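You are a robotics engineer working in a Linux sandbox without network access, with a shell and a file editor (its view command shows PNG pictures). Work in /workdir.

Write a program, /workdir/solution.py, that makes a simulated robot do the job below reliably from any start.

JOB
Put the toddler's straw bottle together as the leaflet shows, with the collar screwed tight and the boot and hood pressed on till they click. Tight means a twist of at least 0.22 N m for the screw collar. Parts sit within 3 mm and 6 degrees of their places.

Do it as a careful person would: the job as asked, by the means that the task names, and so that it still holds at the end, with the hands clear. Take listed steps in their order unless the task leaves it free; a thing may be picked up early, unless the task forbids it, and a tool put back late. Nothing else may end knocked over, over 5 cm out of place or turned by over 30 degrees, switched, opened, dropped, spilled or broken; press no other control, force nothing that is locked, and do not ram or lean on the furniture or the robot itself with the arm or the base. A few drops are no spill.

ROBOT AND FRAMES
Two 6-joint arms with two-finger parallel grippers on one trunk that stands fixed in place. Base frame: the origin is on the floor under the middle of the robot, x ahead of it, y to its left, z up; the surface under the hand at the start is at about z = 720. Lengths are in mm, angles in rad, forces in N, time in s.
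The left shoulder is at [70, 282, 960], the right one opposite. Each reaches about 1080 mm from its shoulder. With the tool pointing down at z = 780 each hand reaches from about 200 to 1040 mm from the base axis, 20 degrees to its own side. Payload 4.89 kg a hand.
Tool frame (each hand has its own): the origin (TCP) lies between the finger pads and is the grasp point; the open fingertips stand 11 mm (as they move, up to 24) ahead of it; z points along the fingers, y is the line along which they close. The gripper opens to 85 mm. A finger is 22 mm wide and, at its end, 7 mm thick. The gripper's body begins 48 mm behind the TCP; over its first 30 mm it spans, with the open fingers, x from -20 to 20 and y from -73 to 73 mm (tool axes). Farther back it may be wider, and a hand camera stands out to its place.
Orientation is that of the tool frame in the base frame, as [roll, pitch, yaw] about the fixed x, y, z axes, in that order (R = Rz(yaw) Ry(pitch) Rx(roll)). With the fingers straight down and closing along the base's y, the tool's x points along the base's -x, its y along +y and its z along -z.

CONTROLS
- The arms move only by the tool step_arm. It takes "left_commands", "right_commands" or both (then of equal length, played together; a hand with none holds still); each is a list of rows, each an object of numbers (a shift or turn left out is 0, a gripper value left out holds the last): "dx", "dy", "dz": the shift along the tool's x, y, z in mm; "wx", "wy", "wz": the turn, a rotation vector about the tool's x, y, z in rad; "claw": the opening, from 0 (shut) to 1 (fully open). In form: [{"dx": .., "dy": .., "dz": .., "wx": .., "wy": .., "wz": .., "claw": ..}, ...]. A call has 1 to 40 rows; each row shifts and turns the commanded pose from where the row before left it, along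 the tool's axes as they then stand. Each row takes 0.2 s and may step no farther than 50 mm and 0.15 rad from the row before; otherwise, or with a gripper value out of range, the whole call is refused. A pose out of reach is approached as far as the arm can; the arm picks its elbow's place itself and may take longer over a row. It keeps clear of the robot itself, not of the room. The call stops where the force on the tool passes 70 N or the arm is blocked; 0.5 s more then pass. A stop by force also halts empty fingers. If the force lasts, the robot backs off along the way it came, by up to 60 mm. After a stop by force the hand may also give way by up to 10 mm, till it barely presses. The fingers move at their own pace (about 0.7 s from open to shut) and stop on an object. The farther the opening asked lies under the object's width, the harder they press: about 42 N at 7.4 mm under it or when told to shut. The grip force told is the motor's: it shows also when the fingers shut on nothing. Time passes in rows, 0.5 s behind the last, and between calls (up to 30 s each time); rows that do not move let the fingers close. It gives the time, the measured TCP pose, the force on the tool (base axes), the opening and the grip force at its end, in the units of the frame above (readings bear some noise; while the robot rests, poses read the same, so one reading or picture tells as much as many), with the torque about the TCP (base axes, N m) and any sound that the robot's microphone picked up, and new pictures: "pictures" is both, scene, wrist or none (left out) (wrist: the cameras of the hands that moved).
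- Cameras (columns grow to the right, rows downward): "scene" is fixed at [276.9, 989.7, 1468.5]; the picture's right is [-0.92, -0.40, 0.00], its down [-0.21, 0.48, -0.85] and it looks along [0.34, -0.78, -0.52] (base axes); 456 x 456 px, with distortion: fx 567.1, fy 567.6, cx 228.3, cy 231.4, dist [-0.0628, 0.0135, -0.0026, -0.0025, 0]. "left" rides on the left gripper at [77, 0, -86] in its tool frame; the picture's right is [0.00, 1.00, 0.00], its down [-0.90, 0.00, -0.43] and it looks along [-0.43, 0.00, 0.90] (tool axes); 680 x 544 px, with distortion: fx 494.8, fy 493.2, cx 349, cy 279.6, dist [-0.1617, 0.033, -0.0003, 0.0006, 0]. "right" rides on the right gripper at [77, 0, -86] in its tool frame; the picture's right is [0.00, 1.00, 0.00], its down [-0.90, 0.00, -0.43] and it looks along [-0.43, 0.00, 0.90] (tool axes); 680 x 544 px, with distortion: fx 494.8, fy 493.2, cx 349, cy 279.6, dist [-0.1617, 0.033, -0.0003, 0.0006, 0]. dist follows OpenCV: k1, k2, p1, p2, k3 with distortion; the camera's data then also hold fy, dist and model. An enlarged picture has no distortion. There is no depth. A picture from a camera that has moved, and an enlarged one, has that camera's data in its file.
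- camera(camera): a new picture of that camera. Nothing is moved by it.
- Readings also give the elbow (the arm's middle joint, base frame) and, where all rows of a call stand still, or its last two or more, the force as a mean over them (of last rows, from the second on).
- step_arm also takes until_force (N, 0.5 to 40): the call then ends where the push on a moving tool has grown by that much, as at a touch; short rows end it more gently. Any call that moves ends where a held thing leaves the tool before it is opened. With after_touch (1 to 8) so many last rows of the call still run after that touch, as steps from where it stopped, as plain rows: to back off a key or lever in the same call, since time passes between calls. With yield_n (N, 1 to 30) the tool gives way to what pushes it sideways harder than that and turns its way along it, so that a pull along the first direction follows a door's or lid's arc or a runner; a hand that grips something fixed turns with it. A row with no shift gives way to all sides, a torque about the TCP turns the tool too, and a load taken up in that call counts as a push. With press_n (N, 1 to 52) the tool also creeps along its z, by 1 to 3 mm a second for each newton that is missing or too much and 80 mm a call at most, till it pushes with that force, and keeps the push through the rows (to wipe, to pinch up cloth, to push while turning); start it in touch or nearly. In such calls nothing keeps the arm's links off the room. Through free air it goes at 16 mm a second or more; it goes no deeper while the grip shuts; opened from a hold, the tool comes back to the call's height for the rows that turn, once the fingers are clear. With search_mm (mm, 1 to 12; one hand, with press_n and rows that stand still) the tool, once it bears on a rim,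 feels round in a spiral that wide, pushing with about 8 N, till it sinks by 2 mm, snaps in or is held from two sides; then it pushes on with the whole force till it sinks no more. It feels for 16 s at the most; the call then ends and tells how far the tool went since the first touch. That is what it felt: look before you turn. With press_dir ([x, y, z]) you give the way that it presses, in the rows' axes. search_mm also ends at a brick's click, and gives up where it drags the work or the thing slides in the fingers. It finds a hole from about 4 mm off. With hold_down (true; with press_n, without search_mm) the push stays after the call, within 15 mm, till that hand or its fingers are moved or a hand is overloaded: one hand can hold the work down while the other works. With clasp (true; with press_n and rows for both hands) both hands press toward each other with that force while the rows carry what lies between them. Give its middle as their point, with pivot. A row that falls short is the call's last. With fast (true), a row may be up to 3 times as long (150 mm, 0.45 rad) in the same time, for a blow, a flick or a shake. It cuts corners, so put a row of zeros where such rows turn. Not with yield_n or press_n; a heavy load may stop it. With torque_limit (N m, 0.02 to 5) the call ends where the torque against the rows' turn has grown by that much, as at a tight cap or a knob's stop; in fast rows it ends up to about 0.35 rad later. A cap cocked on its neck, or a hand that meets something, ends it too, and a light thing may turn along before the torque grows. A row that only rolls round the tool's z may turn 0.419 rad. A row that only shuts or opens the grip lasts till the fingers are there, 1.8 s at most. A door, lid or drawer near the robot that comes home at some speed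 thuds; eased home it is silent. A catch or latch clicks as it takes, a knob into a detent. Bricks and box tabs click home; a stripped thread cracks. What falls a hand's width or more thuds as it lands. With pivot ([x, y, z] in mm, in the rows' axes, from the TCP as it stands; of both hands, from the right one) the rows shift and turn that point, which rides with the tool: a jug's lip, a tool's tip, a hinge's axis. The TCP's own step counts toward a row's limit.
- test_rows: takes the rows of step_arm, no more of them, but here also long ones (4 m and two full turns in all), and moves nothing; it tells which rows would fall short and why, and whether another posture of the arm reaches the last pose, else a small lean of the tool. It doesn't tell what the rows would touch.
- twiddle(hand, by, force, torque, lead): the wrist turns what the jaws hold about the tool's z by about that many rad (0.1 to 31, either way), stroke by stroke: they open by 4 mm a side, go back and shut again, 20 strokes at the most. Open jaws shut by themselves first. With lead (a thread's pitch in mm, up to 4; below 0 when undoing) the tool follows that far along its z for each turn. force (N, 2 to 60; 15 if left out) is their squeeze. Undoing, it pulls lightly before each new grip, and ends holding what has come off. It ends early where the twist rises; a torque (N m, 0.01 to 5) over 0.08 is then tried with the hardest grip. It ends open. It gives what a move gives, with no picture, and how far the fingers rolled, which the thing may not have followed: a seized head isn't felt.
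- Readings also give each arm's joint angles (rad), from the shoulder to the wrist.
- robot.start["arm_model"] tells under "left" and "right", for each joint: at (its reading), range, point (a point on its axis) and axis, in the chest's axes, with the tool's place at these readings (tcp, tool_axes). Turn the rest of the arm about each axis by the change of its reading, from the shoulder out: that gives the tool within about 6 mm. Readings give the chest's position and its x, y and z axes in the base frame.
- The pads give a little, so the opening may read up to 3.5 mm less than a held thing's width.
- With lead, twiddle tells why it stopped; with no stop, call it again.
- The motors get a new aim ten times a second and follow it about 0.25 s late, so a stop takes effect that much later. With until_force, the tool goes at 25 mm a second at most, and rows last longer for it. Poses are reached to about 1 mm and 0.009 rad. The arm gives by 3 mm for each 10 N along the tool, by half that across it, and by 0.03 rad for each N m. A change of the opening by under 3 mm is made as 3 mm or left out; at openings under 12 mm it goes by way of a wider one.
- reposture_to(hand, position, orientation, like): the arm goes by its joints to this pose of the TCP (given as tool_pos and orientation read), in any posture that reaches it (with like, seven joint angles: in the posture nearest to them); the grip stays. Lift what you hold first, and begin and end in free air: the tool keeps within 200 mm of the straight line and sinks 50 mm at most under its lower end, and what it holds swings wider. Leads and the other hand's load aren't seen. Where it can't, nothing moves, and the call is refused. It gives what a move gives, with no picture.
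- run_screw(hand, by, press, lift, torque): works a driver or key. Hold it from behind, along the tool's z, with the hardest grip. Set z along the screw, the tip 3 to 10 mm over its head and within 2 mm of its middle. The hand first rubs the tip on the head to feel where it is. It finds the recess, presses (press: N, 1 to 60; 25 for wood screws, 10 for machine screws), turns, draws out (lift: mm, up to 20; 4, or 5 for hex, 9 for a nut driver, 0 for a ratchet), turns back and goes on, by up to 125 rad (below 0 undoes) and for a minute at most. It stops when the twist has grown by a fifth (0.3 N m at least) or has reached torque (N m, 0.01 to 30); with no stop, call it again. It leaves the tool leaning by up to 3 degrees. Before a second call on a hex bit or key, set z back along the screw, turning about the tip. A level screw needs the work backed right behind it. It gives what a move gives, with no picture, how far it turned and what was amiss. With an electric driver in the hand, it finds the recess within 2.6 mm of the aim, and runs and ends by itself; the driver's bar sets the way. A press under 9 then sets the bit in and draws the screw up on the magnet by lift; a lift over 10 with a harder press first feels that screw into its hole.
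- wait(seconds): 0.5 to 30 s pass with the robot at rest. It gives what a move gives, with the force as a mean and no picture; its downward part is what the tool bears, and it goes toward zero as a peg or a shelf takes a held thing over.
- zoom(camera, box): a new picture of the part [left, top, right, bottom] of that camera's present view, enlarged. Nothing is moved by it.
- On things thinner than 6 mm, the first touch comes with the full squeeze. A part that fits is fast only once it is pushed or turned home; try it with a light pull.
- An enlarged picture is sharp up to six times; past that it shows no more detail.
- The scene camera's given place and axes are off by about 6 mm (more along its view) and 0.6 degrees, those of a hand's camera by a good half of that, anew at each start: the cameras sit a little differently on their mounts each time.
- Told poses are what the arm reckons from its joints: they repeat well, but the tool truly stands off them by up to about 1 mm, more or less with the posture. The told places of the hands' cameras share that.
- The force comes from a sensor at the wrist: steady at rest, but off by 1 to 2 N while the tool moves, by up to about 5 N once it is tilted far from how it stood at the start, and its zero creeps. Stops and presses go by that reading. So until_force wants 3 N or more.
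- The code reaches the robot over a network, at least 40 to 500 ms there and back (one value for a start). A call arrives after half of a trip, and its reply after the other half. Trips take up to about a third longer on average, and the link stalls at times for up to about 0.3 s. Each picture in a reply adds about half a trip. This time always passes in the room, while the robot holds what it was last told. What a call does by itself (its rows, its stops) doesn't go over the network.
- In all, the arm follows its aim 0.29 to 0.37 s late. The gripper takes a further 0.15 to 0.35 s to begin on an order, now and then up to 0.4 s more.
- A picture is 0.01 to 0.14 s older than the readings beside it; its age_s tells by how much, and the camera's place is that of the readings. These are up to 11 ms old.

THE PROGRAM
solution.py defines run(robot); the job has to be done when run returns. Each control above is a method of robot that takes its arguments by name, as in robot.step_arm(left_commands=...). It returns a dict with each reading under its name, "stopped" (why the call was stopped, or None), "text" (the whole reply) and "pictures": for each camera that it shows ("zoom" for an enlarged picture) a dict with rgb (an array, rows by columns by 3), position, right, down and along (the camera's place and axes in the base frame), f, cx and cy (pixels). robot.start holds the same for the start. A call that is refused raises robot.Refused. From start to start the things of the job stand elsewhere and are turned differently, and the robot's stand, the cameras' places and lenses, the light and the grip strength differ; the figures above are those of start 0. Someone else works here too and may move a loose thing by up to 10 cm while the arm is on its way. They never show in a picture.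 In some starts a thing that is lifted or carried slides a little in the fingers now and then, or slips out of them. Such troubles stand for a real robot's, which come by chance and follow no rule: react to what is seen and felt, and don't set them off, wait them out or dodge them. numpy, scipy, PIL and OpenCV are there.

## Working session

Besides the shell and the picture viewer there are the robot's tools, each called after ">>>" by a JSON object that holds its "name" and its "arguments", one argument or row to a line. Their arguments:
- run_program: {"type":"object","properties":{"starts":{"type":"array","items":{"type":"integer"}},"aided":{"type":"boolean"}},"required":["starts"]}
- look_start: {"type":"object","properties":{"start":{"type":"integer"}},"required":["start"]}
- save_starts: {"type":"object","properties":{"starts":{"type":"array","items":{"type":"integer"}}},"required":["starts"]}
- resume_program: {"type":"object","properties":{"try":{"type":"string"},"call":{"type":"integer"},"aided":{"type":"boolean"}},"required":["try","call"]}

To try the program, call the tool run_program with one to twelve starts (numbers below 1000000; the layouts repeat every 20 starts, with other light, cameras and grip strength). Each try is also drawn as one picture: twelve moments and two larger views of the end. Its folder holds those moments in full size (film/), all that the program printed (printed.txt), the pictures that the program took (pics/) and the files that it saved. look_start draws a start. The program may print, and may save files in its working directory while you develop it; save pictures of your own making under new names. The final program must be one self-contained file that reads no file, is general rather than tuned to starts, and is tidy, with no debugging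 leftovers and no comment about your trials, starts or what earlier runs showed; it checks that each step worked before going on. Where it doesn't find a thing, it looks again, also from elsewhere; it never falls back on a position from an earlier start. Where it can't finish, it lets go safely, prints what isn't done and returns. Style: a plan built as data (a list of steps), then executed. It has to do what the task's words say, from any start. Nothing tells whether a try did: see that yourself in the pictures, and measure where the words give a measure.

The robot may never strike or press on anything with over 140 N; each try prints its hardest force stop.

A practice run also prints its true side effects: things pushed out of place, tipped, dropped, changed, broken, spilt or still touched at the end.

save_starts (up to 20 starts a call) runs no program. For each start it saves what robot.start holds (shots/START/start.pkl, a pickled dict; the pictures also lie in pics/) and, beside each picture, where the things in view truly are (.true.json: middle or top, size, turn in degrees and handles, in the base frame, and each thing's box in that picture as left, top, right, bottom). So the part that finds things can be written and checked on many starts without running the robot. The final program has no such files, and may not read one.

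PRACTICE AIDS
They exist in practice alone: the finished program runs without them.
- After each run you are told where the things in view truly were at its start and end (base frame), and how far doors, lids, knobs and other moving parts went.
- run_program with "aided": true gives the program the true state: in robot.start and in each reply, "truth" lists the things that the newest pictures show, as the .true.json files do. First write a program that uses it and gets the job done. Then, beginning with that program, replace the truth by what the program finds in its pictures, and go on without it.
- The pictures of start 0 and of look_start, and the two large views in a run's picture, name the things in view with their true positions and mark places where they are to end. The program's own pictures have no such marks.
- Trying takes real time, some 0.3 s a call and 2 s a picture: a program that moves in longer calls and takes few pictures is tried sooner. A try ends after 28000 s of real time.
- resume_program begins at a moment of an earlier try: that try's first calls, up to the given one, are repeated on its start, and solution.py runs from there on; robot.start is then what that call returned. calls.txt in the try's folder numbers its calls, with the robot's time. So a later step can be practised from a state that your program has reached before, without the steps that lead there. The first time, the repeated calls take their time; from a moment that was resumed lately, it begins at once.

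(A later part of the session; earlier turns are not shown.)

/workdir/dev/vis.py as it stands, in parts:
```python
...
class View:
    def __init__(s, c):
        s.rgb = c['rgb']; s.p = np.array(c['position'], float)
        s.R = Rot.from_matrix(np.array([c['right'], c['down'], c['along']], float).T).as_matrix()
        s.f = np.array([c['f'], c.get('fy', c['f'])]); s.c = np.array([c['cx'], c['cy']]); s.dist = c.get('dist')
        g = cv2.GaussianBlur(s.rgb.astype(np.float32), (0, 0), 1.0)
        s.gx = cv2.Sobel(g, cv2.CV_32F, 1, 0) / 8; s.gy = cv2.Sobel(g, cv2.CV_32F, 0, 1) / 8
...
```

```bash
cd /workdir; cat > dev/p1.py <<'E'
import math

import cv2
import numpy as np
from scipy.optimize import least_squares
from scipy.spatial.transform import Rotation

# ---------------------------------------------------------------- geometry

UP = np.array([0.0, 0.0, 1.0])


def turn(vector):
    return Rotation.from_rotvec(vector).as_matrix()


def turn_vector(matrix):
    return Rotation.from_matrix(matrix).as_rotvec()


def unit(v):
    return v / np.linalg.norm(v, axis=-1, keepdims=True)


def align(a, b):
    """The shortest rotation that takes the direction a to b."""
    cross = np.cross(a, b)
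    size = np.linalg.norm(cross)
    if size < 1e-9:
        return np.eye(3) if a @ b > 0 else turn(math.pi * unit(np.cross(a, [0.6, 0.8, 0.1])))
    return turn(cross / size * math.atan2(size, a @ b))


def fingers_down(yaw=0.0, lean=0.0):
    """Tool axes with the fingers down, leaned away from the camera's side and turned about the vertical."""
    return turn([0, 0, yaw]) @ turn([0, -lean, 0]) @ np.diag([-1.0, 1.0, -1.0])


class Shape:
    """A turned part: its section as (radius, height, is it a visible crease), counter-clockwise."""

    CELL = 0.1

    def __init__(self, *section):
        self.points = np.array([s[:2] for s in section], float)
        self.crease = [len(s) > 2 for s in section]
        self.radius, self.height = self.points.max(0)
        solid = np.zeros((int(self.height / self.CELL) + 41, int(self.radius / self.CELL) + 21), np.uint8)
        cv2.fillPoly(solid, [np.round(self.points / self.CELL + [0, 20]).astype(np.int32)], 1)
        self.solid = cv2.erode(solid, np.ones((5, 5), np.uint8)) > 0

    def contains(self, P):
        col = (np.hypot(P[..., 0], P[..., 1]) / self.CELL).astype(int)
        row = (P[..., 2] / self.CELL + 20).astype(int)
        return self.solid[row.clip(0, self.solid.shape[0] - 1), col.clip(0, self.solid.shape[1] - 1)]

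    def hides(self, P, eye):
        reach = math.hypot(self.height, 2 * self.radius)
        steps = np.r_[0.4:4:0.4, 4:reach:1.0]
        return self.contains(P[:, None] + unit(eye - P)[:, None] * steps[:, None]).any(1)

    def edges(self, eye, spacing=1.2):
        """Points and tangents of the creases and outlines that show from eye, in the part's frame."""
        ahead = np.roll(self.points, -1, 0) - self.points
        normals = unit(ahead[:, ::-1] * [1, -1])
        eye_r, eye_angle = math.hypot(eye[0], eye[1]) + 1e-6, math.atan2(eye[1], eye[0])
        points, tangents = [], []
        for i, (r, z) in enumerate(self.points):
            if r > 0:
                a = np.linspace(0, 2 * math.pi, max(20, int(2 * math.pi * r / spacing)), endpoint=False)
                before, after = (n[0] * (eye_r * np.cos(a - eye_angle) - r) + n[1] * (eye[2] - z) > 0
                                 for n in (normals[i - 1], normals[i]))
                a = a[(before != after) | (before & self.crease[i])]
                points.append(np.c_[r * np.cos(a), r * np.sin(a), z + 0 * a])
                tangents.append(np.c_[-np.sin(a), np.cos(a), 0 * a])
            nr, nz = normals[i]
            length = np.linalg.norm(ahead[i])
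            if nr > 0.1 and length > 2.5:
                cosine = (r - nz * (eye[2] - z) / nr) / eye_r
                if abs(cosine) < 1:
                    count = int(length / spacing)
                    rz = self.points[i] + ahead[i] * ((np.arange(count) + 0.5) / count)[:, None]
                    for a in (eye_angle - math.acos(cosine), eye_angle + math.acos(cosine)):
                        spread = np.array([[math.cos(a), math.sin(a), 0], [0, 0, 1]])
                        points.append(rz @ spread)
                        tangents.append(np.tile(ahead[i] / length @ spread, (count, 1)))
        P, T = np.vstack(points), np.vstack(tangents)
        shown = ~self.hides(P, eye)
        return P[shown], T[shown]


C = "crease"
SHAPES = {
    "boot": Shape((0, 0), (29.5, 0), (30.9, 3), (30.9, 26, C), (28.6, 26, C), (27.3, 24.9, C), (27.3, 3), (0, 3)),
    "bottle": Shape((0, 0), (24.5, 0), (26.3, 1), (27, 3), (27, 102.5), (26.4, 104.2), (25, 105), (20.4, 105),
                    (20.4, 129.3), (20.0, 130, C), (17.35, 130, C), (17.35, 3), (0, 3)),
    "handles": Shape((21.1, 0), (27.4, 0), (27.4, 6, C), (21.1, 6, C)),
    "ring": Shape((21.1, 0), (25.4, 0), (25.4, 3.5), (25.0, 4), (21.1, 4, C)),
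    "disc": Shape((4.15, 0), (15, 0), (16.8, 4), (16.8, 12), (20.4, 12), (20.4, 15, C), (8, 15), (8, 24),
                  (7, 25), (5.4, 25, C), (4.15, 23.8, C)),
    "straw": Shape((0, 0), (3.5, 0), (3.5, 130), (6, 130), (6, 141), (5, 142), (2.2, 142, C), (2.2, 141), (0, 141)),
    "spout": Shape((9, 0), (20.4, 0), (20.4, 3, C), (12.1, 3), (12.1, 23.3), (5.7, 40.5), (4, 42), (2.05, 42, C),
                   (2.05, 30), (9, 22)),
    "collar": Shape((21, 0), (26, 0), (26, 23.8), (24.8, 25), (19.5, 25), (19.5, 30.7, C), (18.6, 32),
                    (13.15, 32, C), (13.15, 22), (21, 22)),
    "hood": Shape((20, 0), (23.5, 0), (23.5, 35), (23.2, 37.1), (22.4, 39), (21.2, 40.7), (19.5, 41.9),
                  (17.6, 42.7), (15.5, 43), (0, 43), (0, 41), (20, 38)),
}


class Pose:
    """Where a turned part is: the middle of its foot and the direction of its axis."""

    def __init__(self, foot, axis=UP):
        self.foot, self.axis = np.array(foot, float), unit(np.array(axis, float))
        self.frame = align(UP, self.axis)

    def at(self, height):
        return self.foot + height * self.axis

    def world(self, P):
        return P @ self.frame.T + self.foot

    def local(self, P):
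        return (P - self.foot) @ self.frame

    def moved(self, step, pivot=0.0):
        axis = turn(self.frame @ [step[3], step[4], 0]) @ self.axis
        return Pose(self.at(pivot) + step[:3] - pivot * axis, axis)

    @property
    def tilt(self):
        return math.acos(np.clip(self.axis[2], -1, 1))


# ---------------------------------------------------------------- pictures

class View:
    """A picture with its camera's place; mount is that camera's measured offset (shift, turn) in its own axes."""

    def __init__(self, picture, mount=np.zeros(6)):
        self.rgb = np.ascontiguousarray(picture["rgb"])
        self.told_eye = np.array(picture["position"], float)
        self.told_axes = Rotation.from_matrix(np.array([picture[k] for k in ("right", "down", "along")]).T).as_matrix()
        self.focal = np.array([picture["f"], picture.get("fy", picture["f"])], float)
        self.centre = np.array([picture["cx"], picture["cy"]], float)
        self.dist = None if picture.get("dist") is None else np.array(picture["dist"], float)
        self.size = np.array(self.rgb.shape[1::-1])
        self.smooth = cv2.GaussianBlur(self.rgb.astype(np.float32), (0, 0), 0.9)
        self.set_mount(mount)

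    def set_mount(self, mount):
        self.eye = self.told_eye + self.told_axes @ mount[:3]
        self.axes = self.told_axes @ turn(mount[3:6])

    def project(self, P):
        d = (P - self.eye) @ self.axes
        depth = np.maximum(d[..., 2], 1.0)
        x, y = d[..., 0] / depth, d[..., 1] / depth
        if self.dist is not None:
            k1, k2, p1, p2, k3 = self.dist
            r2 = np.minimum(x * x + y * y, 1.5)
            g = 1 + r2 * (k1 + r2 * (k2 + r2 * k3))
            x, y = x * g + 2 * p1 * x * y + p2 * (r2 + 2 * x * x), y * g + p1 * (r2 + 2 * y * y) + 2 * p2 * x * y
        return np.stack([x, y], -1) * self.focal + self.centre

    def rays(self, uv):
        xy = (np.array(uv, float).reshape(-1, 2) - self.centre) / self.focal
        if self.dist is not None:
            xy = cv2.undistortPoints(xy[:, None], np.eye(3), self.dist)[:, 0]
        return unit(np.c_[xy, np.ones(len(xy))] @ self.axes.T)

    def on_level(self, uv, z):
        rays = self.rays(uv)
        return self.eye + rays * ((z - self.eye[2]) / rays[:, 2])[:, None]

    def inside(self, uv, margin=2):
        return ((uv >= margin) & (uv <= self.size - 1 - margin)).all(-1)

    def scale(self, point):
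        """Pixels to the millimetre at a point."""
        return self.focal[0] / max((point - self.eye) @ self.axes[:, 2], 1.0)

    def sample(self, uv, image=None):
        uv = uv.astype(np.float32)
        return cv2.remap(self.smooth if image is None else image, uv[..., 0], uv[..., 1], cv2.INTER_LINEAR,
                         borderMode=cv2.BORDER_REPLICATE)


def outline(view, shape, pose, hidden=None, spacing=1.2):
    """The part's edges that a view should show: points in the part's frame, pixels, and normals in the picture."""
    P, T = shape.edges(pose.local(view.eye), spacing)
    uv = view.project(pose.world(P))
    along = unit(view.project(pose.world(P + 0.01 * T)) - uv + 1e-12)
    keep = view.inside(uv)
    if hidden is not None:
        keep &= ~hidden(pose.world(P), view.eye)
    return P[keep], uv[keep], (along[:, ::-1] * [1, -1])[keep]


def nearest_edges(view, uv, normals, reach):
    """For each pixel: the offset along its normal to the most telling edge within reach, and that edge's strength."""
    span = int(math.ceil(reach)) + 2
    offsets = np.arange(-span, span + 0.25, 0.5)
    line = view.sample(uv[:, None] + normals[:, None] * offsets[:, None])
    slope = np.linalg.norm(line[:, 2:] - line[:, :-2], axis=-1)
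    left, mid, right = slope[:, :-2], slope[:, 1:-1], slope[:, 2:]
    offsets = offsets[2:-2]
    worth = np.sqrt(mid) * (mid >= left) * (mid > right) * np.exp(-(offsets / reach) ** 2)
    best = worth.argmax(1)
    left, mid, right, worth = (a[np.arange(len(uv)), best] for a in (left, mid, right, worth))
    fine = 0.25 * (left - right) / np.minimum(left - 2 * mid + right, -1e-6)
    return offsets[best] + fine.clip(-0.5, 0.5), mid * (worth > 0)


def best_shift(view, uv, normals, reach):
    """The shift in the picture, within reach, that lays the edges best on those that it shows."""
    shrink = min(1.0, 14.0 / reach)
    image = cv2.resize(view.smooth, None, fx=shrink, fy=shrink, interpolation=cv2.INTER_AREA)
    gx, gy = cv2.Sobel(image, cv2.CV_32F, 1, 0) / 8, cv2.Sobel(image, cv2.CV_32F, 0, 1) / 8
    tensor = np.dstack([(gx * gx).sum(2), 2 * (gx * gy).sum(2), (gy * gy).sum(2)])
    span = int(reach * shrink) + 1
    shifts = np.mgrid[-span:span + 1, -span:span + 1].reshape(2, -1).T
    J = view.sample(((uv + 0.5) * shrink - 0.5)[:, None] + shifts, tensor)
    nx, ny = normals[:, :1], normals[:, 1:]
    across = J[..., 0] * nx * nx + J[..., 1] * nx * ny + J[..., 2] * ny * ny
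    total = J[..., 0] + J[..., 2] + 1.0
    score = ((across / total).clip(0, 1) ** 2 * np.minimum(total, 400) ** 0.25).sum(0)
    return shifts[score.argmax()] / shrink


class Fit:
    """A part's pose as found by its edges; support is the share of them that the pictures bear out."""

    def __init__(self, pose, support, matches):
        self.pose, self.support, self.matches = pose, support, matches


def fit(views, shape, pose, slack, search=0.0, hidden=None, pivot=0.0):
    """Lay a shape on the edges in the views. slack: how far (x, y, z, two tilts) may plausibly be off."""
    slack = np.array(slack, float)
    if search:
        view = views[0]
        _, uv, normals = outline(view, shape, pose, hidden)
        if len(uv) < 20:
            return Fit(pose, 0.0, [])
        anchor = pose.at(pivot)
        seen = view.project(anchor) + best_shift(view, uv, normals, search * view.scale(anchor))
        ray = view.rays(seen)[0]
        across = np.eye(3) - np.outer(ray, ray)
        weight = np.diag(0.01 / slack[:3] ** 2)
        pose = Pose(pose.foot + np.linalg.solve(across + weight, across @ (view.eye - anchor)), pose.axis)
    start, step = pose, np.zeros(5)
    for reach_mm in (1.6, 1.0, 0.7, 0.5, 0.35, 0.35):
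        matches, good, count = [], 0, 0
        for view in views:
            P, uv, normals = outline(view, shape, pose, hidden)
            if len(P) < 20:
                continue
            scale = view.scale(pose.at(pivot))
            offset, strength = nearest_edges(view, uv, normals, max(reach_mm * scale, 1.5))
            weight = np.sqrt(np.clip((strength - 1.0) / 8.0, 0, 1)) / max(0.3 * reach_mm * scale, 0.5)
            matches.append((view, P, uv + normals * offset[:, None], normals, weight))
            good += np.sum((strength > 2.0) & (np.abs(offset) < max(0.3 * scale, 0.8)))
            count += len(P)
        if not matches:
            return Fit(pose, 0.0, [])

        def misfit(x):
            trial = start.moved(x, pivot)
            return np.concatenate([softened(edge_misfit(m, trial)) for m in matches] + [3 * x / slack])

        step = least_squares(misfit, step, x_scale=[1, 1, 1, 0.02, 0.02], max_nfev=8, method="lm").x
        pose = start.moved(step, pivot)
    return Fit(pose, good / count, matches)


def edge_misfit(match, pose):
    view, P, seen, normals, weight = match
    return ((view.project(pose.world(P)) - seen) * normals).sum(1) * weight


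def softened(error):
    return np.sign(error) * np.sqrt(np.log1p(error * error))
E
cat > dev/tools.py <<'E'
import json, cv2, numpy as np
def load(path):
    c = json.load(open(path[:-4] + '.json')); c['rgb'] = cv2.imread(path)[:, :, ::-1].copy(); return c
def draw(view, uv, col=(255,0,255), im=None):
    im = view.rgb.copy() if im is None else im
    for u in uv: cv2.circle(im, (int(round(u[0]*16)), int(round(u[1]*16))), 12, col, -1, cv2.LINE_AA, 4)
    return im
def sheet(ims, n, path, sc=1.0):
    h = max(i.shape[0] for i in ims); w = max(i.shape[1] for i in ims)
    M = np.zeros((h*((len(ims)+n-1)//n), w*n, 3), np.uint8)
    for i, im in enumerate(ims): M[i//n*h:i//n*h+im.shape[0], i%n*w:i%n*w+im.shape[1]] = im
    if sc != 1: M = cv2.resize(M, None, fx=sc, fy=sc, interpolation=cv2.INTER_AREA)
    cv2.imwrite(path, M[:, :, ::-1])
E
cat > dev/t1.py <<'E'
import sys; sys.path.insert(0,'dev')
from p1 import *; from tools import *
import glob,time
fs=sorted(glob.glob('runs/003_start0/pics/*zoom.png'))
T=[('bottle',(700,307,724)),('ring',(708,212,732)),('handles',(830,258,786)),('boot',(654,79,720)),('spout',(654,-169,724)),('disc',(660,-79,724)),('collar',(740,-84,724)),('hood',(821,-95,724)),('straw',(814,-179,724))]
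ims=[]
for i,(n,c) in enumerate(T):
    for k in (0,1):
        v=View(load(fs[2*i+k])); t=time.time()
        f=fit([v],SHAPES[n],Pose(c),[20,20,6,1e-4,1e-4],search=10,pivot=SHAPES[n].height*.8)
        print(n,k,np.round(f.pose.foot-c,2),round(f.support,2),round(time.time()-t,2))
        if k: ims.append(draw(v,outline(v,SHAPES[n],f.pose)[1]))
sheet(ims,3,'pics/m.png')
E
python3 dev/t1.py
```

```text
bottle 0 [ 0.96  0.11 -0.64] 0.89 0.09
bottle 1 [ 1.42  0.4  -0.28] 0.85 0.08
ring 0 [ 1.9   0.64 -0.65] 0.76 0.04
ring 1 [1.2  0.71 0.55] 0.8 0.04
handles 0 [ 1.49  0.19 -1.39] 0.89 0.04
handles 1 [ 2.05  0.4  -0.47] 0.88 0.04
boot 0 [ 1.08  0.71 -1.68] 1.0 0.06
boot 1 [ 0.94  0.93 -0.26] 0.9 0.06
spout 0 [5.34 1.63 2.42] 0.98 0.04
spout 1 [1.96 2.04 5.  ] 0.95 0.04
disc 0 [4.86 1.74 2.94] 0.98 0.04
disc 1 [2.52 2.14 5.01] 0.94 0.04
collar 0 [3.94 1.55 4.99] 0.91 0.06
collar 1 [1.63 1.68 5.35] 0.92 0.05
hood 0 [4.46 2.55 3.98] 0.99 0.04
hood 1 [2.6  2.62 5.17] 0.78 0.04
straw 0 [6.6  1.62 0.09] 0.68 0.05
straw 1 [14.75  1.87  2.1 ] 0.7 0.05
```

View /workdir/pics/m.png

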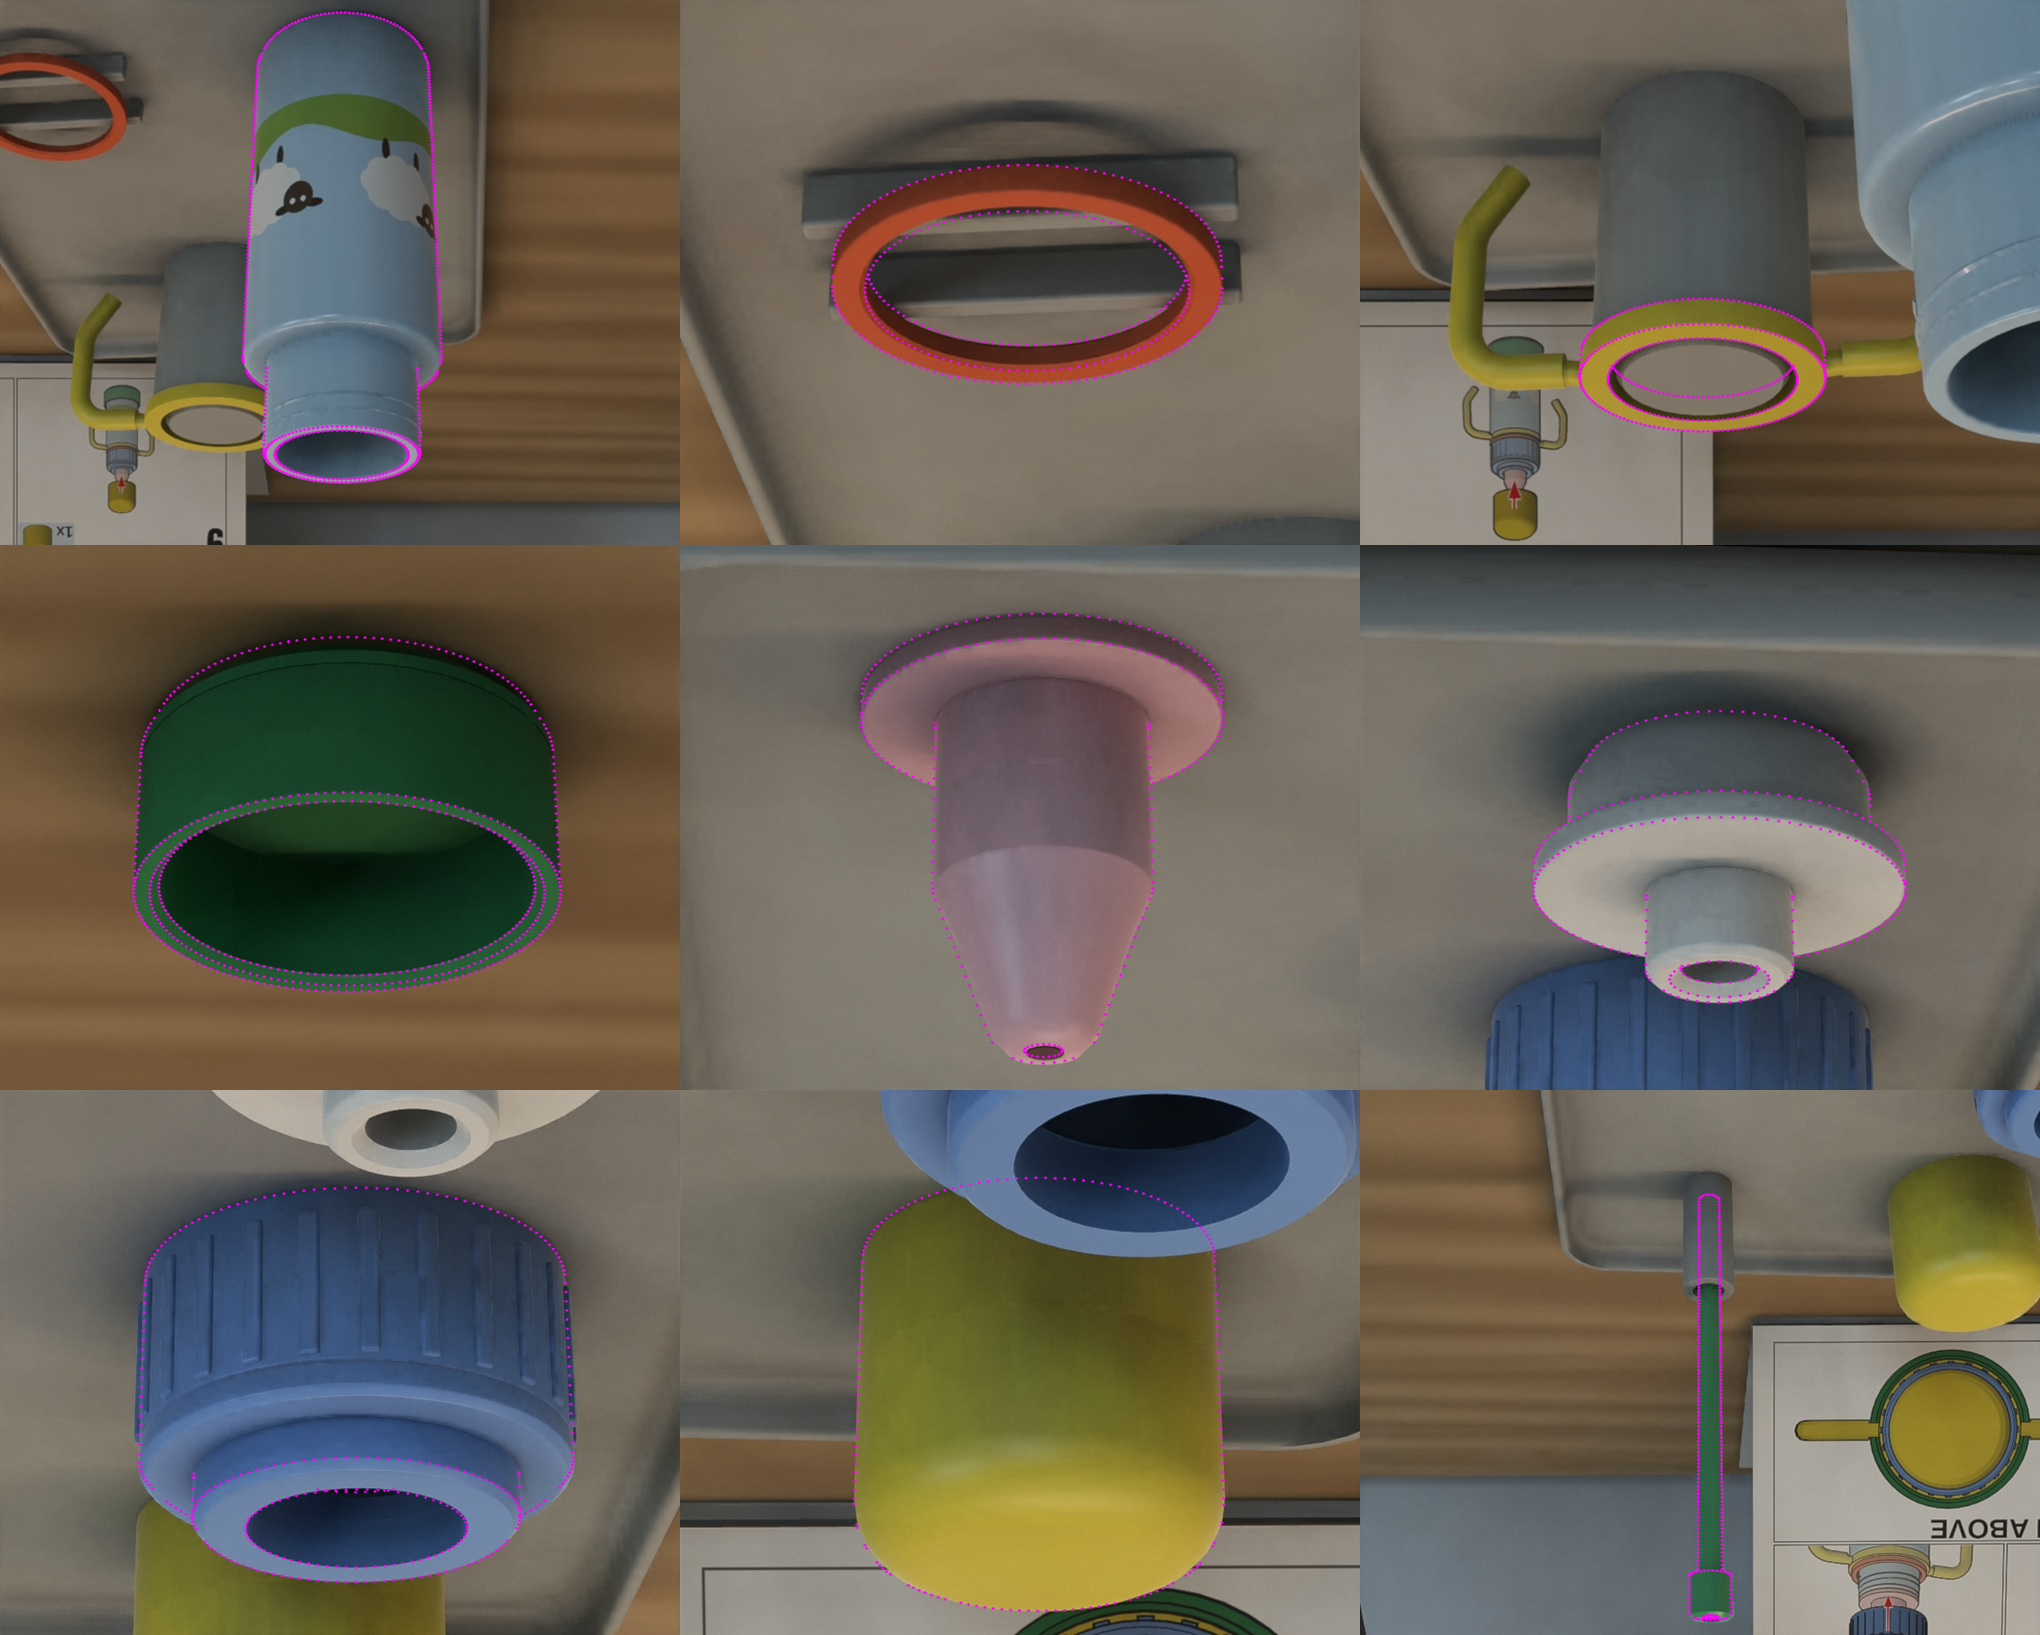

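```bash
cd /workdir; cat > dev/e3.py <<'E'
import pickle
class Arm:
    def __init__(s, robot, h):
        s.r, s.h = robot, h; s.rep = robot.start
        s.p = np.array(s.rep[h+'_tool_pos'], float); s.R = Rotation.from_euler('xyz', s.rep[h+'_orientation']).as_matrix()
    def move(s, p, R=None, step=40., **kw):
        p = np.array(p, float); R = s.R if R is None else R
        rv = turn_vector(s.R.T @ R)
        n = max(1, math.ceil(np.linalg.norm(p - s.p) / step), math.ceil(np.linalg.norm(rv) / .14))
        rows = []
        for i in range(n):
            d = (s.R @ turn(rv * i / n)).T @ (p - s.p) / n
            rows.append(dict(zip(('dx','dy','dz','wx','wy','wz'), map(float, [*d, *(rv / n)]))))
        s.rep = s.r.step_arm(**{s.h + '_commands': rows}, **kw); s.p, s.R = p, R
        return s.rep
    def zoom(s, P, rad):
        R = s.R; eye = s.p + R @ [77, 0, -86.]
        ax = R @ np.array([[0,1,0],[-.902,0,-.431],[-.431,0,.902]]).T
        c = dict(s.r.start['pictures'][s.h]); c.update(position=eye, right=ax[:,0], down=ax[:,1], along=ax[:,2])
        v = View(c); u = v.project(np.array(P, float)); k = v.scale(np.array(P, float)) * rad
        box = np.r_[u - [1.25*k, k], u + [1.25*k, k]].clip(0, [680,544,680,544])
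        return s.r.zoom(camera=s.h, box=[int(round(b)) for b in box])['pictures']['zoom']
def look_pose(P, dist, yaw=0., lean=0., side=0., up=0.):
    R = fingers_down(yaw, lean)
    cam = np.array(P, float) - dist * (R @ unit(np.array([-0.431+up, side, 0.902])))
    return cam - R @ np.array([77., 0, -86.]), R
def run(robot):
    log = []
    def shot(a, name, foot, rad, tag):
        P = np.array(foot, float) + [0, 0, SHAPES[name].height/2]
        pic = a.zoom(P, rad)
        log.append(dict(h=a.h, name=name, foot=foot, pic=pic, cp=a.p, cR=a.R, tp=a.rep[a.h+'_tool_pos'], to=a.rep[a.h+'_orientation'], tag=tag))
    a = Arm(robot, 'right'); foot = (654,-169,724); P = np.array(foot) + [0,0,20.]
    for d, yaw, lean, side, up in [(230,0,0,0,0),(400,0,0,0,0),(230,0,0,.3,0),(230,0,0,-.3,0),(230,0,0,0,-.3),(260,1.2,0,0,0),(260,2.4,0,0,0),(260,0,0,0,0),(260,-1.2,0,0,0),(260,-2.4,0,0,0),(260,0,-.4,0,0),(260,0,.5,0,0),(200,0,0,0,0)]:
        a.move(*look_pose(P, d, yaw, lean, side, up)); shot(a, 'spout', foot, 36, 'cal')
    for d in [(0,.3,0)]*5 + [(0,-.3,0)]*3 + [(.3,0,0)]*3 + [(0,0,20),(0,0,-20),(0,20,0),(0,-20,0),(0,-20,0),(0,20,0)]:
        a.move(a.p + d); shot(a, 'spout', foot, 36, 'small')
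    foot = (654,79,720); P = np.array(foot) + [0,0,13.]
    a.move(a.p + [0,0,150])
    for d, yaw, lean in [(330,0,0),(250,0,0),(330,1.2,0),(330,-1.2,0)]:
        a.move(*look_pose(P, d, yaw, lean)); shot(a, 'boot', foot, 45, 'cal')
    a.move((500,-300,1050), fingers_down())
    a = Arm(robot, 'left')
    for d, yaw, lean, side, up in [(400,0,0,0,0),(230,0,0,0,0),(230,0,0,.3,0),(230,0,0,-.3,0),(230,0,0,0,-.3),(300,1.2,0,0,0),(300,2.4,0,0,0),(300,0,0,0,0),(300,-1.2,0,0,0),(300,-2.4,0,0,0),(300,0,-.4,0,0),(260,0,.5,0,0)]:
        a.move(*look_pose(P, d, yaw, lean, side, up)); shot(a, 'boot', foot, 45, 'cal')
    pickle.dump(log, open('log.pkl', 'wb'))
E
cat dev/p1.py dev/e3.py > solution.py
```

```text
(no output)
```

>>> {"name": "run_program", "arguments": {
  "starts": [0],
  "aided": true
}}

```text
start 0: the program ran to its end; ended at 131 s after 94 calls; force stops 0; side effects: none; picture: runs/005_start0/film.png
truly, at the start (base frame, mm): bottle boot middle [654.0, 79.0, 733.0], turned 163.0 degrees; handle ring middle [830.0, 258.0, 760.0], turned -85.0 degrees; neck ring middle [708.0, 212.0, 734.0], turned 5.0 degrees; straw disc middle [660.0, -79.0, 736.0], turned -4.0 degrees; valve straw middle [814.0, -179.0, 795.0], turned -4.0 degrees; drinking spout middle [654.0, -169.0, 745.0], turned -4.0 degrees; toddler bottle middle [700.0, 307.0, 789.0], turned -85.0 degrees; screw collar middle [740.0, -84.0, 740.0], turned -4.0 degrees; spout hood middle [821.0, -95.0, 745.0], turned -4.0 degrees; lid parts tray middle [737.0, -129.0, 742.0], turned -94.0 degrees; straw bottle tray middle [764.0, 262.0, 756.0], turned -85.0 degrees
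truly, at the end (base frame, mm): bottle boot middle [654.0, 79.0, 733.0], turned 163.0 degrees; handle ring middle [830.0, 258.0, 760.0], turned -85.0 degrees; neck ring middle [708.0, 212.0, 734.0], turned 5.0 degrees; straw disc middle [660.0, -79.0, 736.0], turned -4.0 degrees; valve straw middle [814.0, -179.0, 795.0], turned -4.0 degrees; drinking spout middle [654.0, -169.0, 745.0], turned -4.0 degrees; toddler bottle middle [700.0, 307.0, 789.0], turned -85.0 degrees; screw collar middle [740.0, -84.0, 740.0], turned -4.0 degrees; spout hood middle [821.0, -95.0, 745.0], turned -4.0 degrees; lid parts tray middle [737.0, -129.0, 742.0], turned -94.0 degrees; straw bottle tray middle [764.0, 262.0, 756.0], turned -85.0 degrees
```

```bash
cd /workdir; cat > dev/t2.py <<'E'
import sys; sys.path.insert(0,'dev')
from p1 import *; from tools import *
import pickle
np.set_printoptions(suppress=True,linewidth=200)
log=pickle.load(open('runs/005_start0/log.pkl','rb'))
for L in log:
    v=View(L['pic']); n=L['name']; L['v']=v
    f=fit([v],SHAPES[n],Pose(L['foot']),[20,20,6,1e-2,1e-2],search=10,pivot=SHAPES[n].height*.5); L['f']=f
    tR=Rotation.from_euler('xyz',L['to']).as_matrix()
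    if 'M0' not in globals(): M0=turn_vector(np.array([[0,1,0],[-.902,0,-.431],[-.431,0,.902]]).T); M0=turn(M0)
    print(L['h'][0],L['tag'],n,np.round(f.pose.foot-L['foot'],2),round(f.support,2),'| told-cmd',np.round(L['tp']-L['cp'],1),np.round(1000*turn_vector(L['cR'].T@tR)),'| cam in cmd',np.round((v.told_eye-L['cp'])@L['cR'],2),np.round(1000*turn_vector(L['cR'].T@v.told_axes@M0.T),1))
pickle.dump(log,open('/tmp/log5.pkl','wb'))
E
python3 dev/t2.py
```

```text
r cal spout [4.85 1.82 2.62] 0.98 | told-cmd [ 0.6 -0.3 -0.4] [ 2.  2. -1.] | cam in cmd [ 75.24  -0.4  -86.57] [ 1.3 -1.2 -1.4]
r cal spout [6.19 1.8  1.74] 0.96 | told-cmd [-0.8  0.   0.1] [ 1. -2.  1.] | cam in cmd [ 75.85  -0.1  -86.89] [ 1.6 -1.2 -1.6]
r cal spout [4.52 2.14 2.33] 0.99 | told-cmd [-0.  -0.1  0.5] [ 1. -0. -2.] | cam in cmd [ 75.22  -0.29 -86.73] [ 1.6 -1.4 -1.5]
r cal spout [5.4  1.18 2.94] 0.96 | told-cmd [-0.3 -0.1  0.5] [4. 0. 0.] | cam in cmd [ 75.42  -0.21 -86.93] [ 1.6 -1.7 -1.7]
r cal spout [5.   1.97 3.26] 0.98 | told-cmd [0.2 0.4 0.1] [-2. -2. -1.] | cam in cmd [ 74.99   0.2  -86.71] [ 1.2 -1.7 -1.5]
r cal spout [1.4  2.98 1.9 ] 0.99 | told-cmd [-0.4 -0.2  0.1] [-2. -4.  0.] | cam in cmd [ 76.94  -1.6  -86.61] [ 0.3 -2.1 -0. ]
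r cal spout [-1.34 -0.22  2.08] 0.98 | told-cmd [-0.4  0.1  0.2] [ 2. -2.  1.] | cam in cmd [ 77.95  -0.21 -86.51] [ 2.6 -0.   1.1]
r cal spout [5.24 1.84 2.28] 0.97 | told-cmd [-0.2 -0.1  0.1] [ 3. -3.  4.] | cam in cmd [ 75.5    0.6  -86.31] [ 2.4 -4.5  3.1]
r cal spout [ 5.23 -2.32  2.68] 0.96 | told-cmd [-0.2 -0.1  0.3] [ 2. -0. -0.] | cam in cmd [ 76.21   1.54 -87.01] [ 0.1 -0.4 -2.2]
r cal spout [ 1.51 -3.95  2.39] 0.96 | told-cmd [-0.1  0.5  0. ] [ 6. -2.  2.] | cam in cmd [ 78.48   0.97 -86.51] [ 2.4  0.5 -0.6]
r cal spout [5.41 1.5  1.16] 0.96 | told-cmd [0.3 0.5 0.6] [-3.  0. -1.] | cam in cmd [ 75.57   0.   -87.99] [-1.4  0.  -1.7]
r cal spout [3.21 1.76 4.34] 0.95 | told-cmd [0.4 0.2 0.2] [ 2. -1.  3.] | cam in cmd [ 74.98   0.4  -85.65] [ 2.7 -0.6  1. ]
r cal spout [4.89 1.4  2.84] 0.98 | told-cmd [ 0.3  0.1 -0.2] [-2. -2.  2.] | cam in cmd [ 74.97  -0.5  -86.14] [-2.4 -3.8  0.2]
r small spout [4.66 1.53 3.12] 0.98 | told-cmd [-0.2  0.5 -0.3] [-4. -4.  2.] | cam in cmd [ 75.67   0.3  -86.54] [-1.8 -4.4  0.1]
r small spout [4.63 1.56 3.03] 0.98 | told-cmd [-0.2  0.1 -0.3] [-4. -4.  2.] | cam in cmd [ 75.67  -0.   -86.44] [-1.8 -4.4  0.1]
r small spout [4.62 1.56 3.01] 0.98 | told-cmd [-0.2 -0.2 -0.3] [-4. -4.  2.] | cam in cmd [ 75.67  -0.3  -86.44] [-1.8 -4.4  0.1]
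r small spout [4.64 1.56 3.03] 0.99 | told-cmd [-0.2 -0.5 -0.3] [-4. -4.  2.] | cam in cmd [ 75.67  -0.6  -86.44] [-1.8 -4.4  0.1]
r small spout [4.87 1.33 2.81] 0.98 | told-cmd [-0.5  0.4 -0.2] [-4. -4.  2.] | cam in cmd [ 75.87  -0.2  -86.24] [-2.1 -4.3  0.3]
r small spout [4.88 1.36 2.78] 0.98 | told-cmd [-0.4  0.7 -0.2] [-4. -4.  2.] | cam in cmd [ 75.87   0.1  -86.24] [-2.1 -4.3  0.3]
r small spout [4.86 1.64 2.68] 0.97 | told-cmd [-0.2 -0.2  0. ] [-4. -4.  2.] | cam in cmd [ 75.47  -0.3  -86.04] [-2.2 -4.5 -0.1]
r small spout [4.88 1.62 2.69] 0.98 | told-cmd [-0.2  0.2  0. ] [-4. -4.  2.] | cam in cmd [ 75.47  -0.   -86.04] [-2.1 -4.5 -0.1]
r small spout [4.88 1.61 2.66] 0.98 | told-cmd [-0.5  0.2  0. ] [-4. -4.  2.] | cam in cmd [ 75.77  -0.   -86.04] [-2.2 -4.5 -0.1]
r small spout [4.78 1.58 2.66] 0.98 | told-cmd [ 0.2  0.6 -0.2] [-4. -4.  2.] | cam in cmd [ 75.27   0.5  -86.04] [-1.8 -4.5 -0. ]
r small spout [4.81 1.61 2.65] 0.98 | told-cmd [-0.1  0.6 -0.2] [-4. -4.  2.] | cam in cmd [ 75.57   0.5  -86.04] [-1.8 -4.5  0. ]
r small spout [4.95 1.62 2.43] 0.96 | told-cmd [-0.3  0.7  0.2] [-4. -4.  2.] | cam in cmd [ 75.37   0.4  -86.54] [-2.4 -4.2  0.1]
r small spout [4.65 1.55 2.84] 0.98 | told-cmd [-0.1  0.8  0.3] [-4. -4.  2.] | cam in cmd [ 75.57   0.4  -86.74] [-2.1 -3.9  0.2]
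r small spout [4.84 1.51 2.86] 0.98 | told-cmd [-0.4  0.2  0.1] [-2. -4.  2.] | cam in cmd [ 75.67   0.2  -86.14] [-2.1 -4.5 -0.2]
r small spout [4.83 1.56 2.83] 0.99 | told-cmd [-0.3 -0.  -0.2] [-4. -4.  2.] | cam in cmd [ 75.57  -0.5  -86.34] [-2.2 -4.4 -0.1]
r small spout [4.57 1.9  2.53] 1.0 | told-cmd [-0.4  0.3  0.2] [-4. -4.  2.] | cam in cmd [ 75.67  -0.1  -86.44] [-2.3 -4.5  0.2]
r small spout [4.87 1.49 2.67] 0.97 | told-cmd [0.4 0.5 0.1] [-2. -4.  2.] | cam in cmd [ 75.07   0.3  -86.34] [-1.7 -4.2  0.2]
r cal boot [4.21 2.42 5.21] 1.0 | told-cmd [-0.  -0.2  0.6] [ 2. -2.  2.] | cam in cmd [ 75.12   0.   -87.25] [-0.1 -2.3  0.1]
r cal boot [3.92 2.05 4.87] 1.0 | told-cmd [ 0.7 -0.1  0.5] [ 1. -0. -0.] | cam in cmd [ 74.82  -0.5  -86.73] [-0.3 -2.4  0.2]
r cal boot [0.68 2.43 4.87] 1.0 | told-cmd [ 0.2 -0.5  0.4] [-1. -5.  1.] | cam in cmd [ 76.79  -1.91 -86.65] [ 2.  -3.   0.6]
r cal boot [ 4.96 -0.97  5.06] 1.0 | told-cmd [ 0.9 -0.3  0.1] [ 2. -2.  4.] | cam in cmd [ 75.74   2.68 -86.35] [ 1.1 -1.9  3.2]
l cal boot [ 1.22  0.99 -1.29] 1.0 | told-cmd [-0.  -0.3 -0.3] [-1. -0.  0.] | cam in cmd [ 77.55   0.3  -85.39] [ 1.5 -0.3 -1.3]
l cal boot [ 1.2   0.36 -1.55] 1.0 | told-cmd [-0.5  0.  -0.2] [-1.  2.  0.] | cam in cmd [ 77.94   0.7  -85.07] [ 1.5 -0.2 -1.1]
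l cal boot [ 1.    0.03 -1.33] 1.0 | told-cmd [ 0.4 -0.6  0.2] [-2.  2.  0.] | cam in cmd [ 77.82  -0.29 -85.33] [ 1.3 -0.1 -0.7]
l cal boot [ 1.52  0.3  -1.75] 1.0 | told-cmd [-0.2 -0.1  0. ] [4. 0. 0.] | cam in cmd [ 77.62   0.39 -85.23] [ 1.7 -0.3 -1.2]
l cal boot [ 1.25  0.33 -1.36] 0.93 | told-cmd [-0.3  0.2 -0.6] [0. 0. 1.] | cam in cmd [ 77.59   0.6  -84.91] [ 1.1 -0.2 -0.9]
l cal boot [-0.08  1.81 -1.62] 1.0 | told-cmd [ 0.4 -0.1 -0.7] [-2. -4.  1.] | cam in cmd [ 76.87   0.08 -84.21] [ 1.1 -2.4  0.2]
l cal boot [-2.26  1.24 -1.78] 0.99 | told-cmd [ 0.4  0.1 -0.7] [-2.  0. -3.] | cam in cmd [ 76.02  -0.81 -84.91] [-1.6  2.3 -3.9]
l cal boot [ 1.11  0.59 -1.59] 1.0 | told-cmd [ 0.   0.5 -0.6] [ 6. -4.  1.] | cam in cmd [ 77.76   1.4  -84.31] [ 5.  -3.2  0.5]
l cal boot [ 0.44 -1.42 -1.66] 1.0 | told-cmd [-0.1  0.3 -0.5] [ 6. -2.  1.] | cam in cmd [ 77.8    0.28 -84.51] [ 3.3 -1.8 -1.3]
l cal boot [-1.89 -1.4  -1.76] 0.98 | told-cmd [-0.2  0.2 -0.4] [-2. -6. -0.] | cam in cmd [ 76.99  -1.28 -84.41] [-4.7 -3.1 -2.6]
l cal boot [ 0.93  0.29 -2.22] 1.0 | told-cmd [ 0.2  0.  -0.1] [ 1. -4.  1.] | cam in cmd [ 77.09   0.7  -84.46] [ 2.3 -4.7  1.2]
l cal boot [ 1.    0.49 -0.16] 0.91 | told-cmd [0.5 0.1 0.2] [ 3. -1. -5.] | cam in cmd [ 77.26   0.6  -85.65] [ 2.6 -1.  -5.8]
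```

```bash
cd /workdir; cat > dev/t3.py <<'E'
import sys; sys.path.insert(0,'dev')
from p1 import *; from tools import *
import pickle
np.set_printoptions(suppress=True,linewidth=200)
log=pickle.load(open('/tmp/log5.pkl','rb'))
for h in ('right','left'):
    Ls=[L for L in log if L['h']==h]
    A=[];b=[];A2=[];b2=[]
    for L in Ls:
        tR=Rotation.from_euler('xyz',L['to']).as_matrix(); v=L['v']
        A.append(np.c_[np.eye(3),v.told_axes]); b.append(v.told_eye-L['tp'])
        M0=Rotation.from_matrix(np.array([[0,1,0],[-.902,0,-.431],[-.431,0,.902]]).T).as_matrix()
        A2.append(np.c_[np.eye(3),tR]); b2.append(turn_vector(v.told_axes@M0.T@tR.T))
    x=np.linalg.lstsq(np.vstack(A),np.concatenate(b),rcond=None)[0]; r=np.vstack(A)@x-np.concatenate(b)
    print(h,'base off',np.round(x[:3],2),'mount in tool',np.round(M0@x[3:],2),r.reshape(-1,3).std(0))
    x2=np.linalg.lstsq(np.vstack(A2),np.concatenate(b2),rcond=None)[0]; print('rot',np.round(x2*1000,1),(np.vstack(A2)@x2-np.concatenate(b2)).std())
    for L in Ls: L['v'].told_eye=L['v'].told_eye-x[:3]
    Ls=[L for L in Ls if L['tag']=='cal']
    names=sorted({L['name'] for L in Ls})
    for usef in (0,1):
        def res(x):
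            out=[]
            for L in Ls:
                v=L['v']; v.set_mount(x[:6]); v.focal=np.array([L['pic']['f']]*2)*(1+usef*x[6]); k=7+3*names.index(L['name'])
                out.append(softened(edge_misfit(L['f'].matches[0],Pose(L['foot']+x[k:k+3]))/ (1 if done else 10)))
            return np.concatenate(out+[x[6:7]])
        done=0; s=least_squares(res,np.zeros(7+3*len(names)),x_scale='jac').x; done=0; s=least_squares(res,s,x_scale='jac').x
        print(h,'mount',np.round(s[:3],2),np.round(s[3:7]*1000,1),names,np.round(s[7:],2)); res(s)
        for L in Ls:
            k=7+3*names.index(L['name']); n=L['name']
            f=fit([L['v']],SHAPES[n],Pose(L['foot']+s[k:k+3]),[5,5,1e-3,1e-4,1e-4]); g=fit([L['v']],SHAPES[n],Pose(L['foot']+s[k:k+3]),[5,5,5,1e-1,1e-1])
            if not usef: print('   ',n,np.round(f.pose.foot-L['foot']-s[k:k+3],2),round(f.support,2),np.round(g.pose.foot-L['foot']-s[k:k+3],2),np.round(g.pose.axis[:2]*1000))
E
python3 dev/t3.py
```

```text
right base off [ 1.85 -0.13  0.23] mount in tool [ 76.92   0.04 -86.4 ] [0.18284744 0.18542971 0.24093731]
rot [-1.  -1.9  1.2 -0.1  1.3 -0.1] 0.0008641979860620154
right mount [-1.65 -2.19  1.75] [ 3.4 -1.9  7.4  0. ] ['boot', 'spout'] [ 0.26  0.06  1.26  0.46 -0.35  1.11]
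    spout [-0.04  0.23 -0.  ] 0.94 [ 0.57  0.21 -1.64] [5. 0.]
    spout [ 0.2  -0.11 -0.  ] 0.95 [ 1.37 -0.16 -2.71] [5. 1.]
    spout [ 0.1   0.12 -0.  ] 0.91 [ 0.77  0.55 -1.78] [6. 6.]
    spout [ 0.15 -0.07 -0.  ] 0.94 [ 0.61 -0.4  -1.32] [ 5. -4.]
    spout [ 0.12 -0.01 -0.  ] 0.93 [ 0.86 -0.02 -1.19] [8. 1.]
    spout [ 0.05 -0.04 -0.  ] 0.88 [ 0.33  0.76 -2.38] [4. 9.]
    spout [-0.09 -0.02 -0.  ] 0.87 [-0.68  0.44 -2.14] [-5.  6.]
    spout [ 0.09  0.2  -0.  ] 0.94 [ 0.85  0.17 -1.97] [5. 1.]
    spout [-0.09 -0.11 -0.  ] 0.95 [ 0.16 -0.69 -1.61] [ 0. -5.]
    spout [-0.27  0.06 -0.  ] 0.92 [-0.73 -0.48 -1.85] [-7. -1.]
    spout [ 0.02 -0.17 -0.  ] 0.92 [ 0.03 -0.22 -2.12] [2. 2.]
    spout [-0.11  0.15 -0.  ] 0.94 [ 0.15  0.16 -0.29] [ 7. -0.]
    spout [ 0.22 -0.11 -0.  ] 0.95 [ 0.69 -0.13 -1.33] [5. 1.]
    boot [0.12 0.15 0.  ] 0.92 [-0.16  0.22  0.72] [-2. -2.]
    boot [-0.04 -0.04  0.  ] 0.93 [-0.19 -0.01  0.47] [-2. -1.]
    boot [-0.08 -0.22  0.  ] 0.99 [-0.11 -0.42  0.37] [-1.  2.]
    boot [-0.07  0.09  0.  ] 0.96 [-0.07  0.35  0.51] [-4. -2.]
right mount [-1.65 -2.19  0.77] [ 3.5 -1.9  7.4  4. ] ['boot', 'spout'] [ 0.27  0.06  1.2   0.46 -0.35  1.11]
left base off [-0.53  0.4  -0.98] mount in tool [ 76.89   0.08 -86.24] [0.27711376 0.16952158 0.21773737]
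rot [-1.  -2.1  2.1 -0.3  1.4  0.8] 0.0009415812478618502
left mount [ 0.89 -1.35 -1.61] [ 0.  -3.9  2.2  0. ] ['boot'] [-0.06 -0.21  0.29]
    boot [0.05 0.08 0.  ] 1.0 [-0.1   0.1   0.25] [ 1. -1.]
    boot [-0.11  0.13 -0.  ] 1.0 [-0.13  0.12  0.01] [1. 0.]
    boot [-0.02 -0.13 -0.  ] 1.0 [-0.09 -0.16  0.05] [2. 1.]
    boot [-0.03  0.09 -0.  ] 1.0 [-0.05  0.11 -0.02] [ 1. -1.]
    boot [ 0.13 -0.02  0.  ] 0.9 [-0.09  0.    0.2 ] [ 2. -1.]
    boot [ 0.1  -0.22 -0.  ] 1.0 [ 0.11 -0.25 -0.09] [-0.  3.]
    boot [-0.06  0.   -0.  ] 0.99 [-0.04  0.   -0.22] [-4.  2.]
    boot [-0.21  0.08 -0.  ] 1.0 [-0.22  0.09 -0.03] [ 1. -1.]
    boot [ 0.01  0.04 -0.  ] 1.0 [ 0.05  0.05 -0.14] [-1. -3.]
    boot [-0.1  -0.01 -0.  ] 0.98 [-0.09 -0.05 -0.21] [-4. -1.]
    boot [ 0.08 -0.18 -0.  ] 1.0 [ 0.13  0.11 -0.03] [ -2. -13.]
    boot [0.14 0.13 0.  ] 0.9 [-0.53  0.15  0.39] [ 4. -1.]
left mount [ 0.9  -1.35 -1.84] [ 0.  -3.9  2.2  1. ] ['boot'] [-0.06 -0.21  0.29]
```

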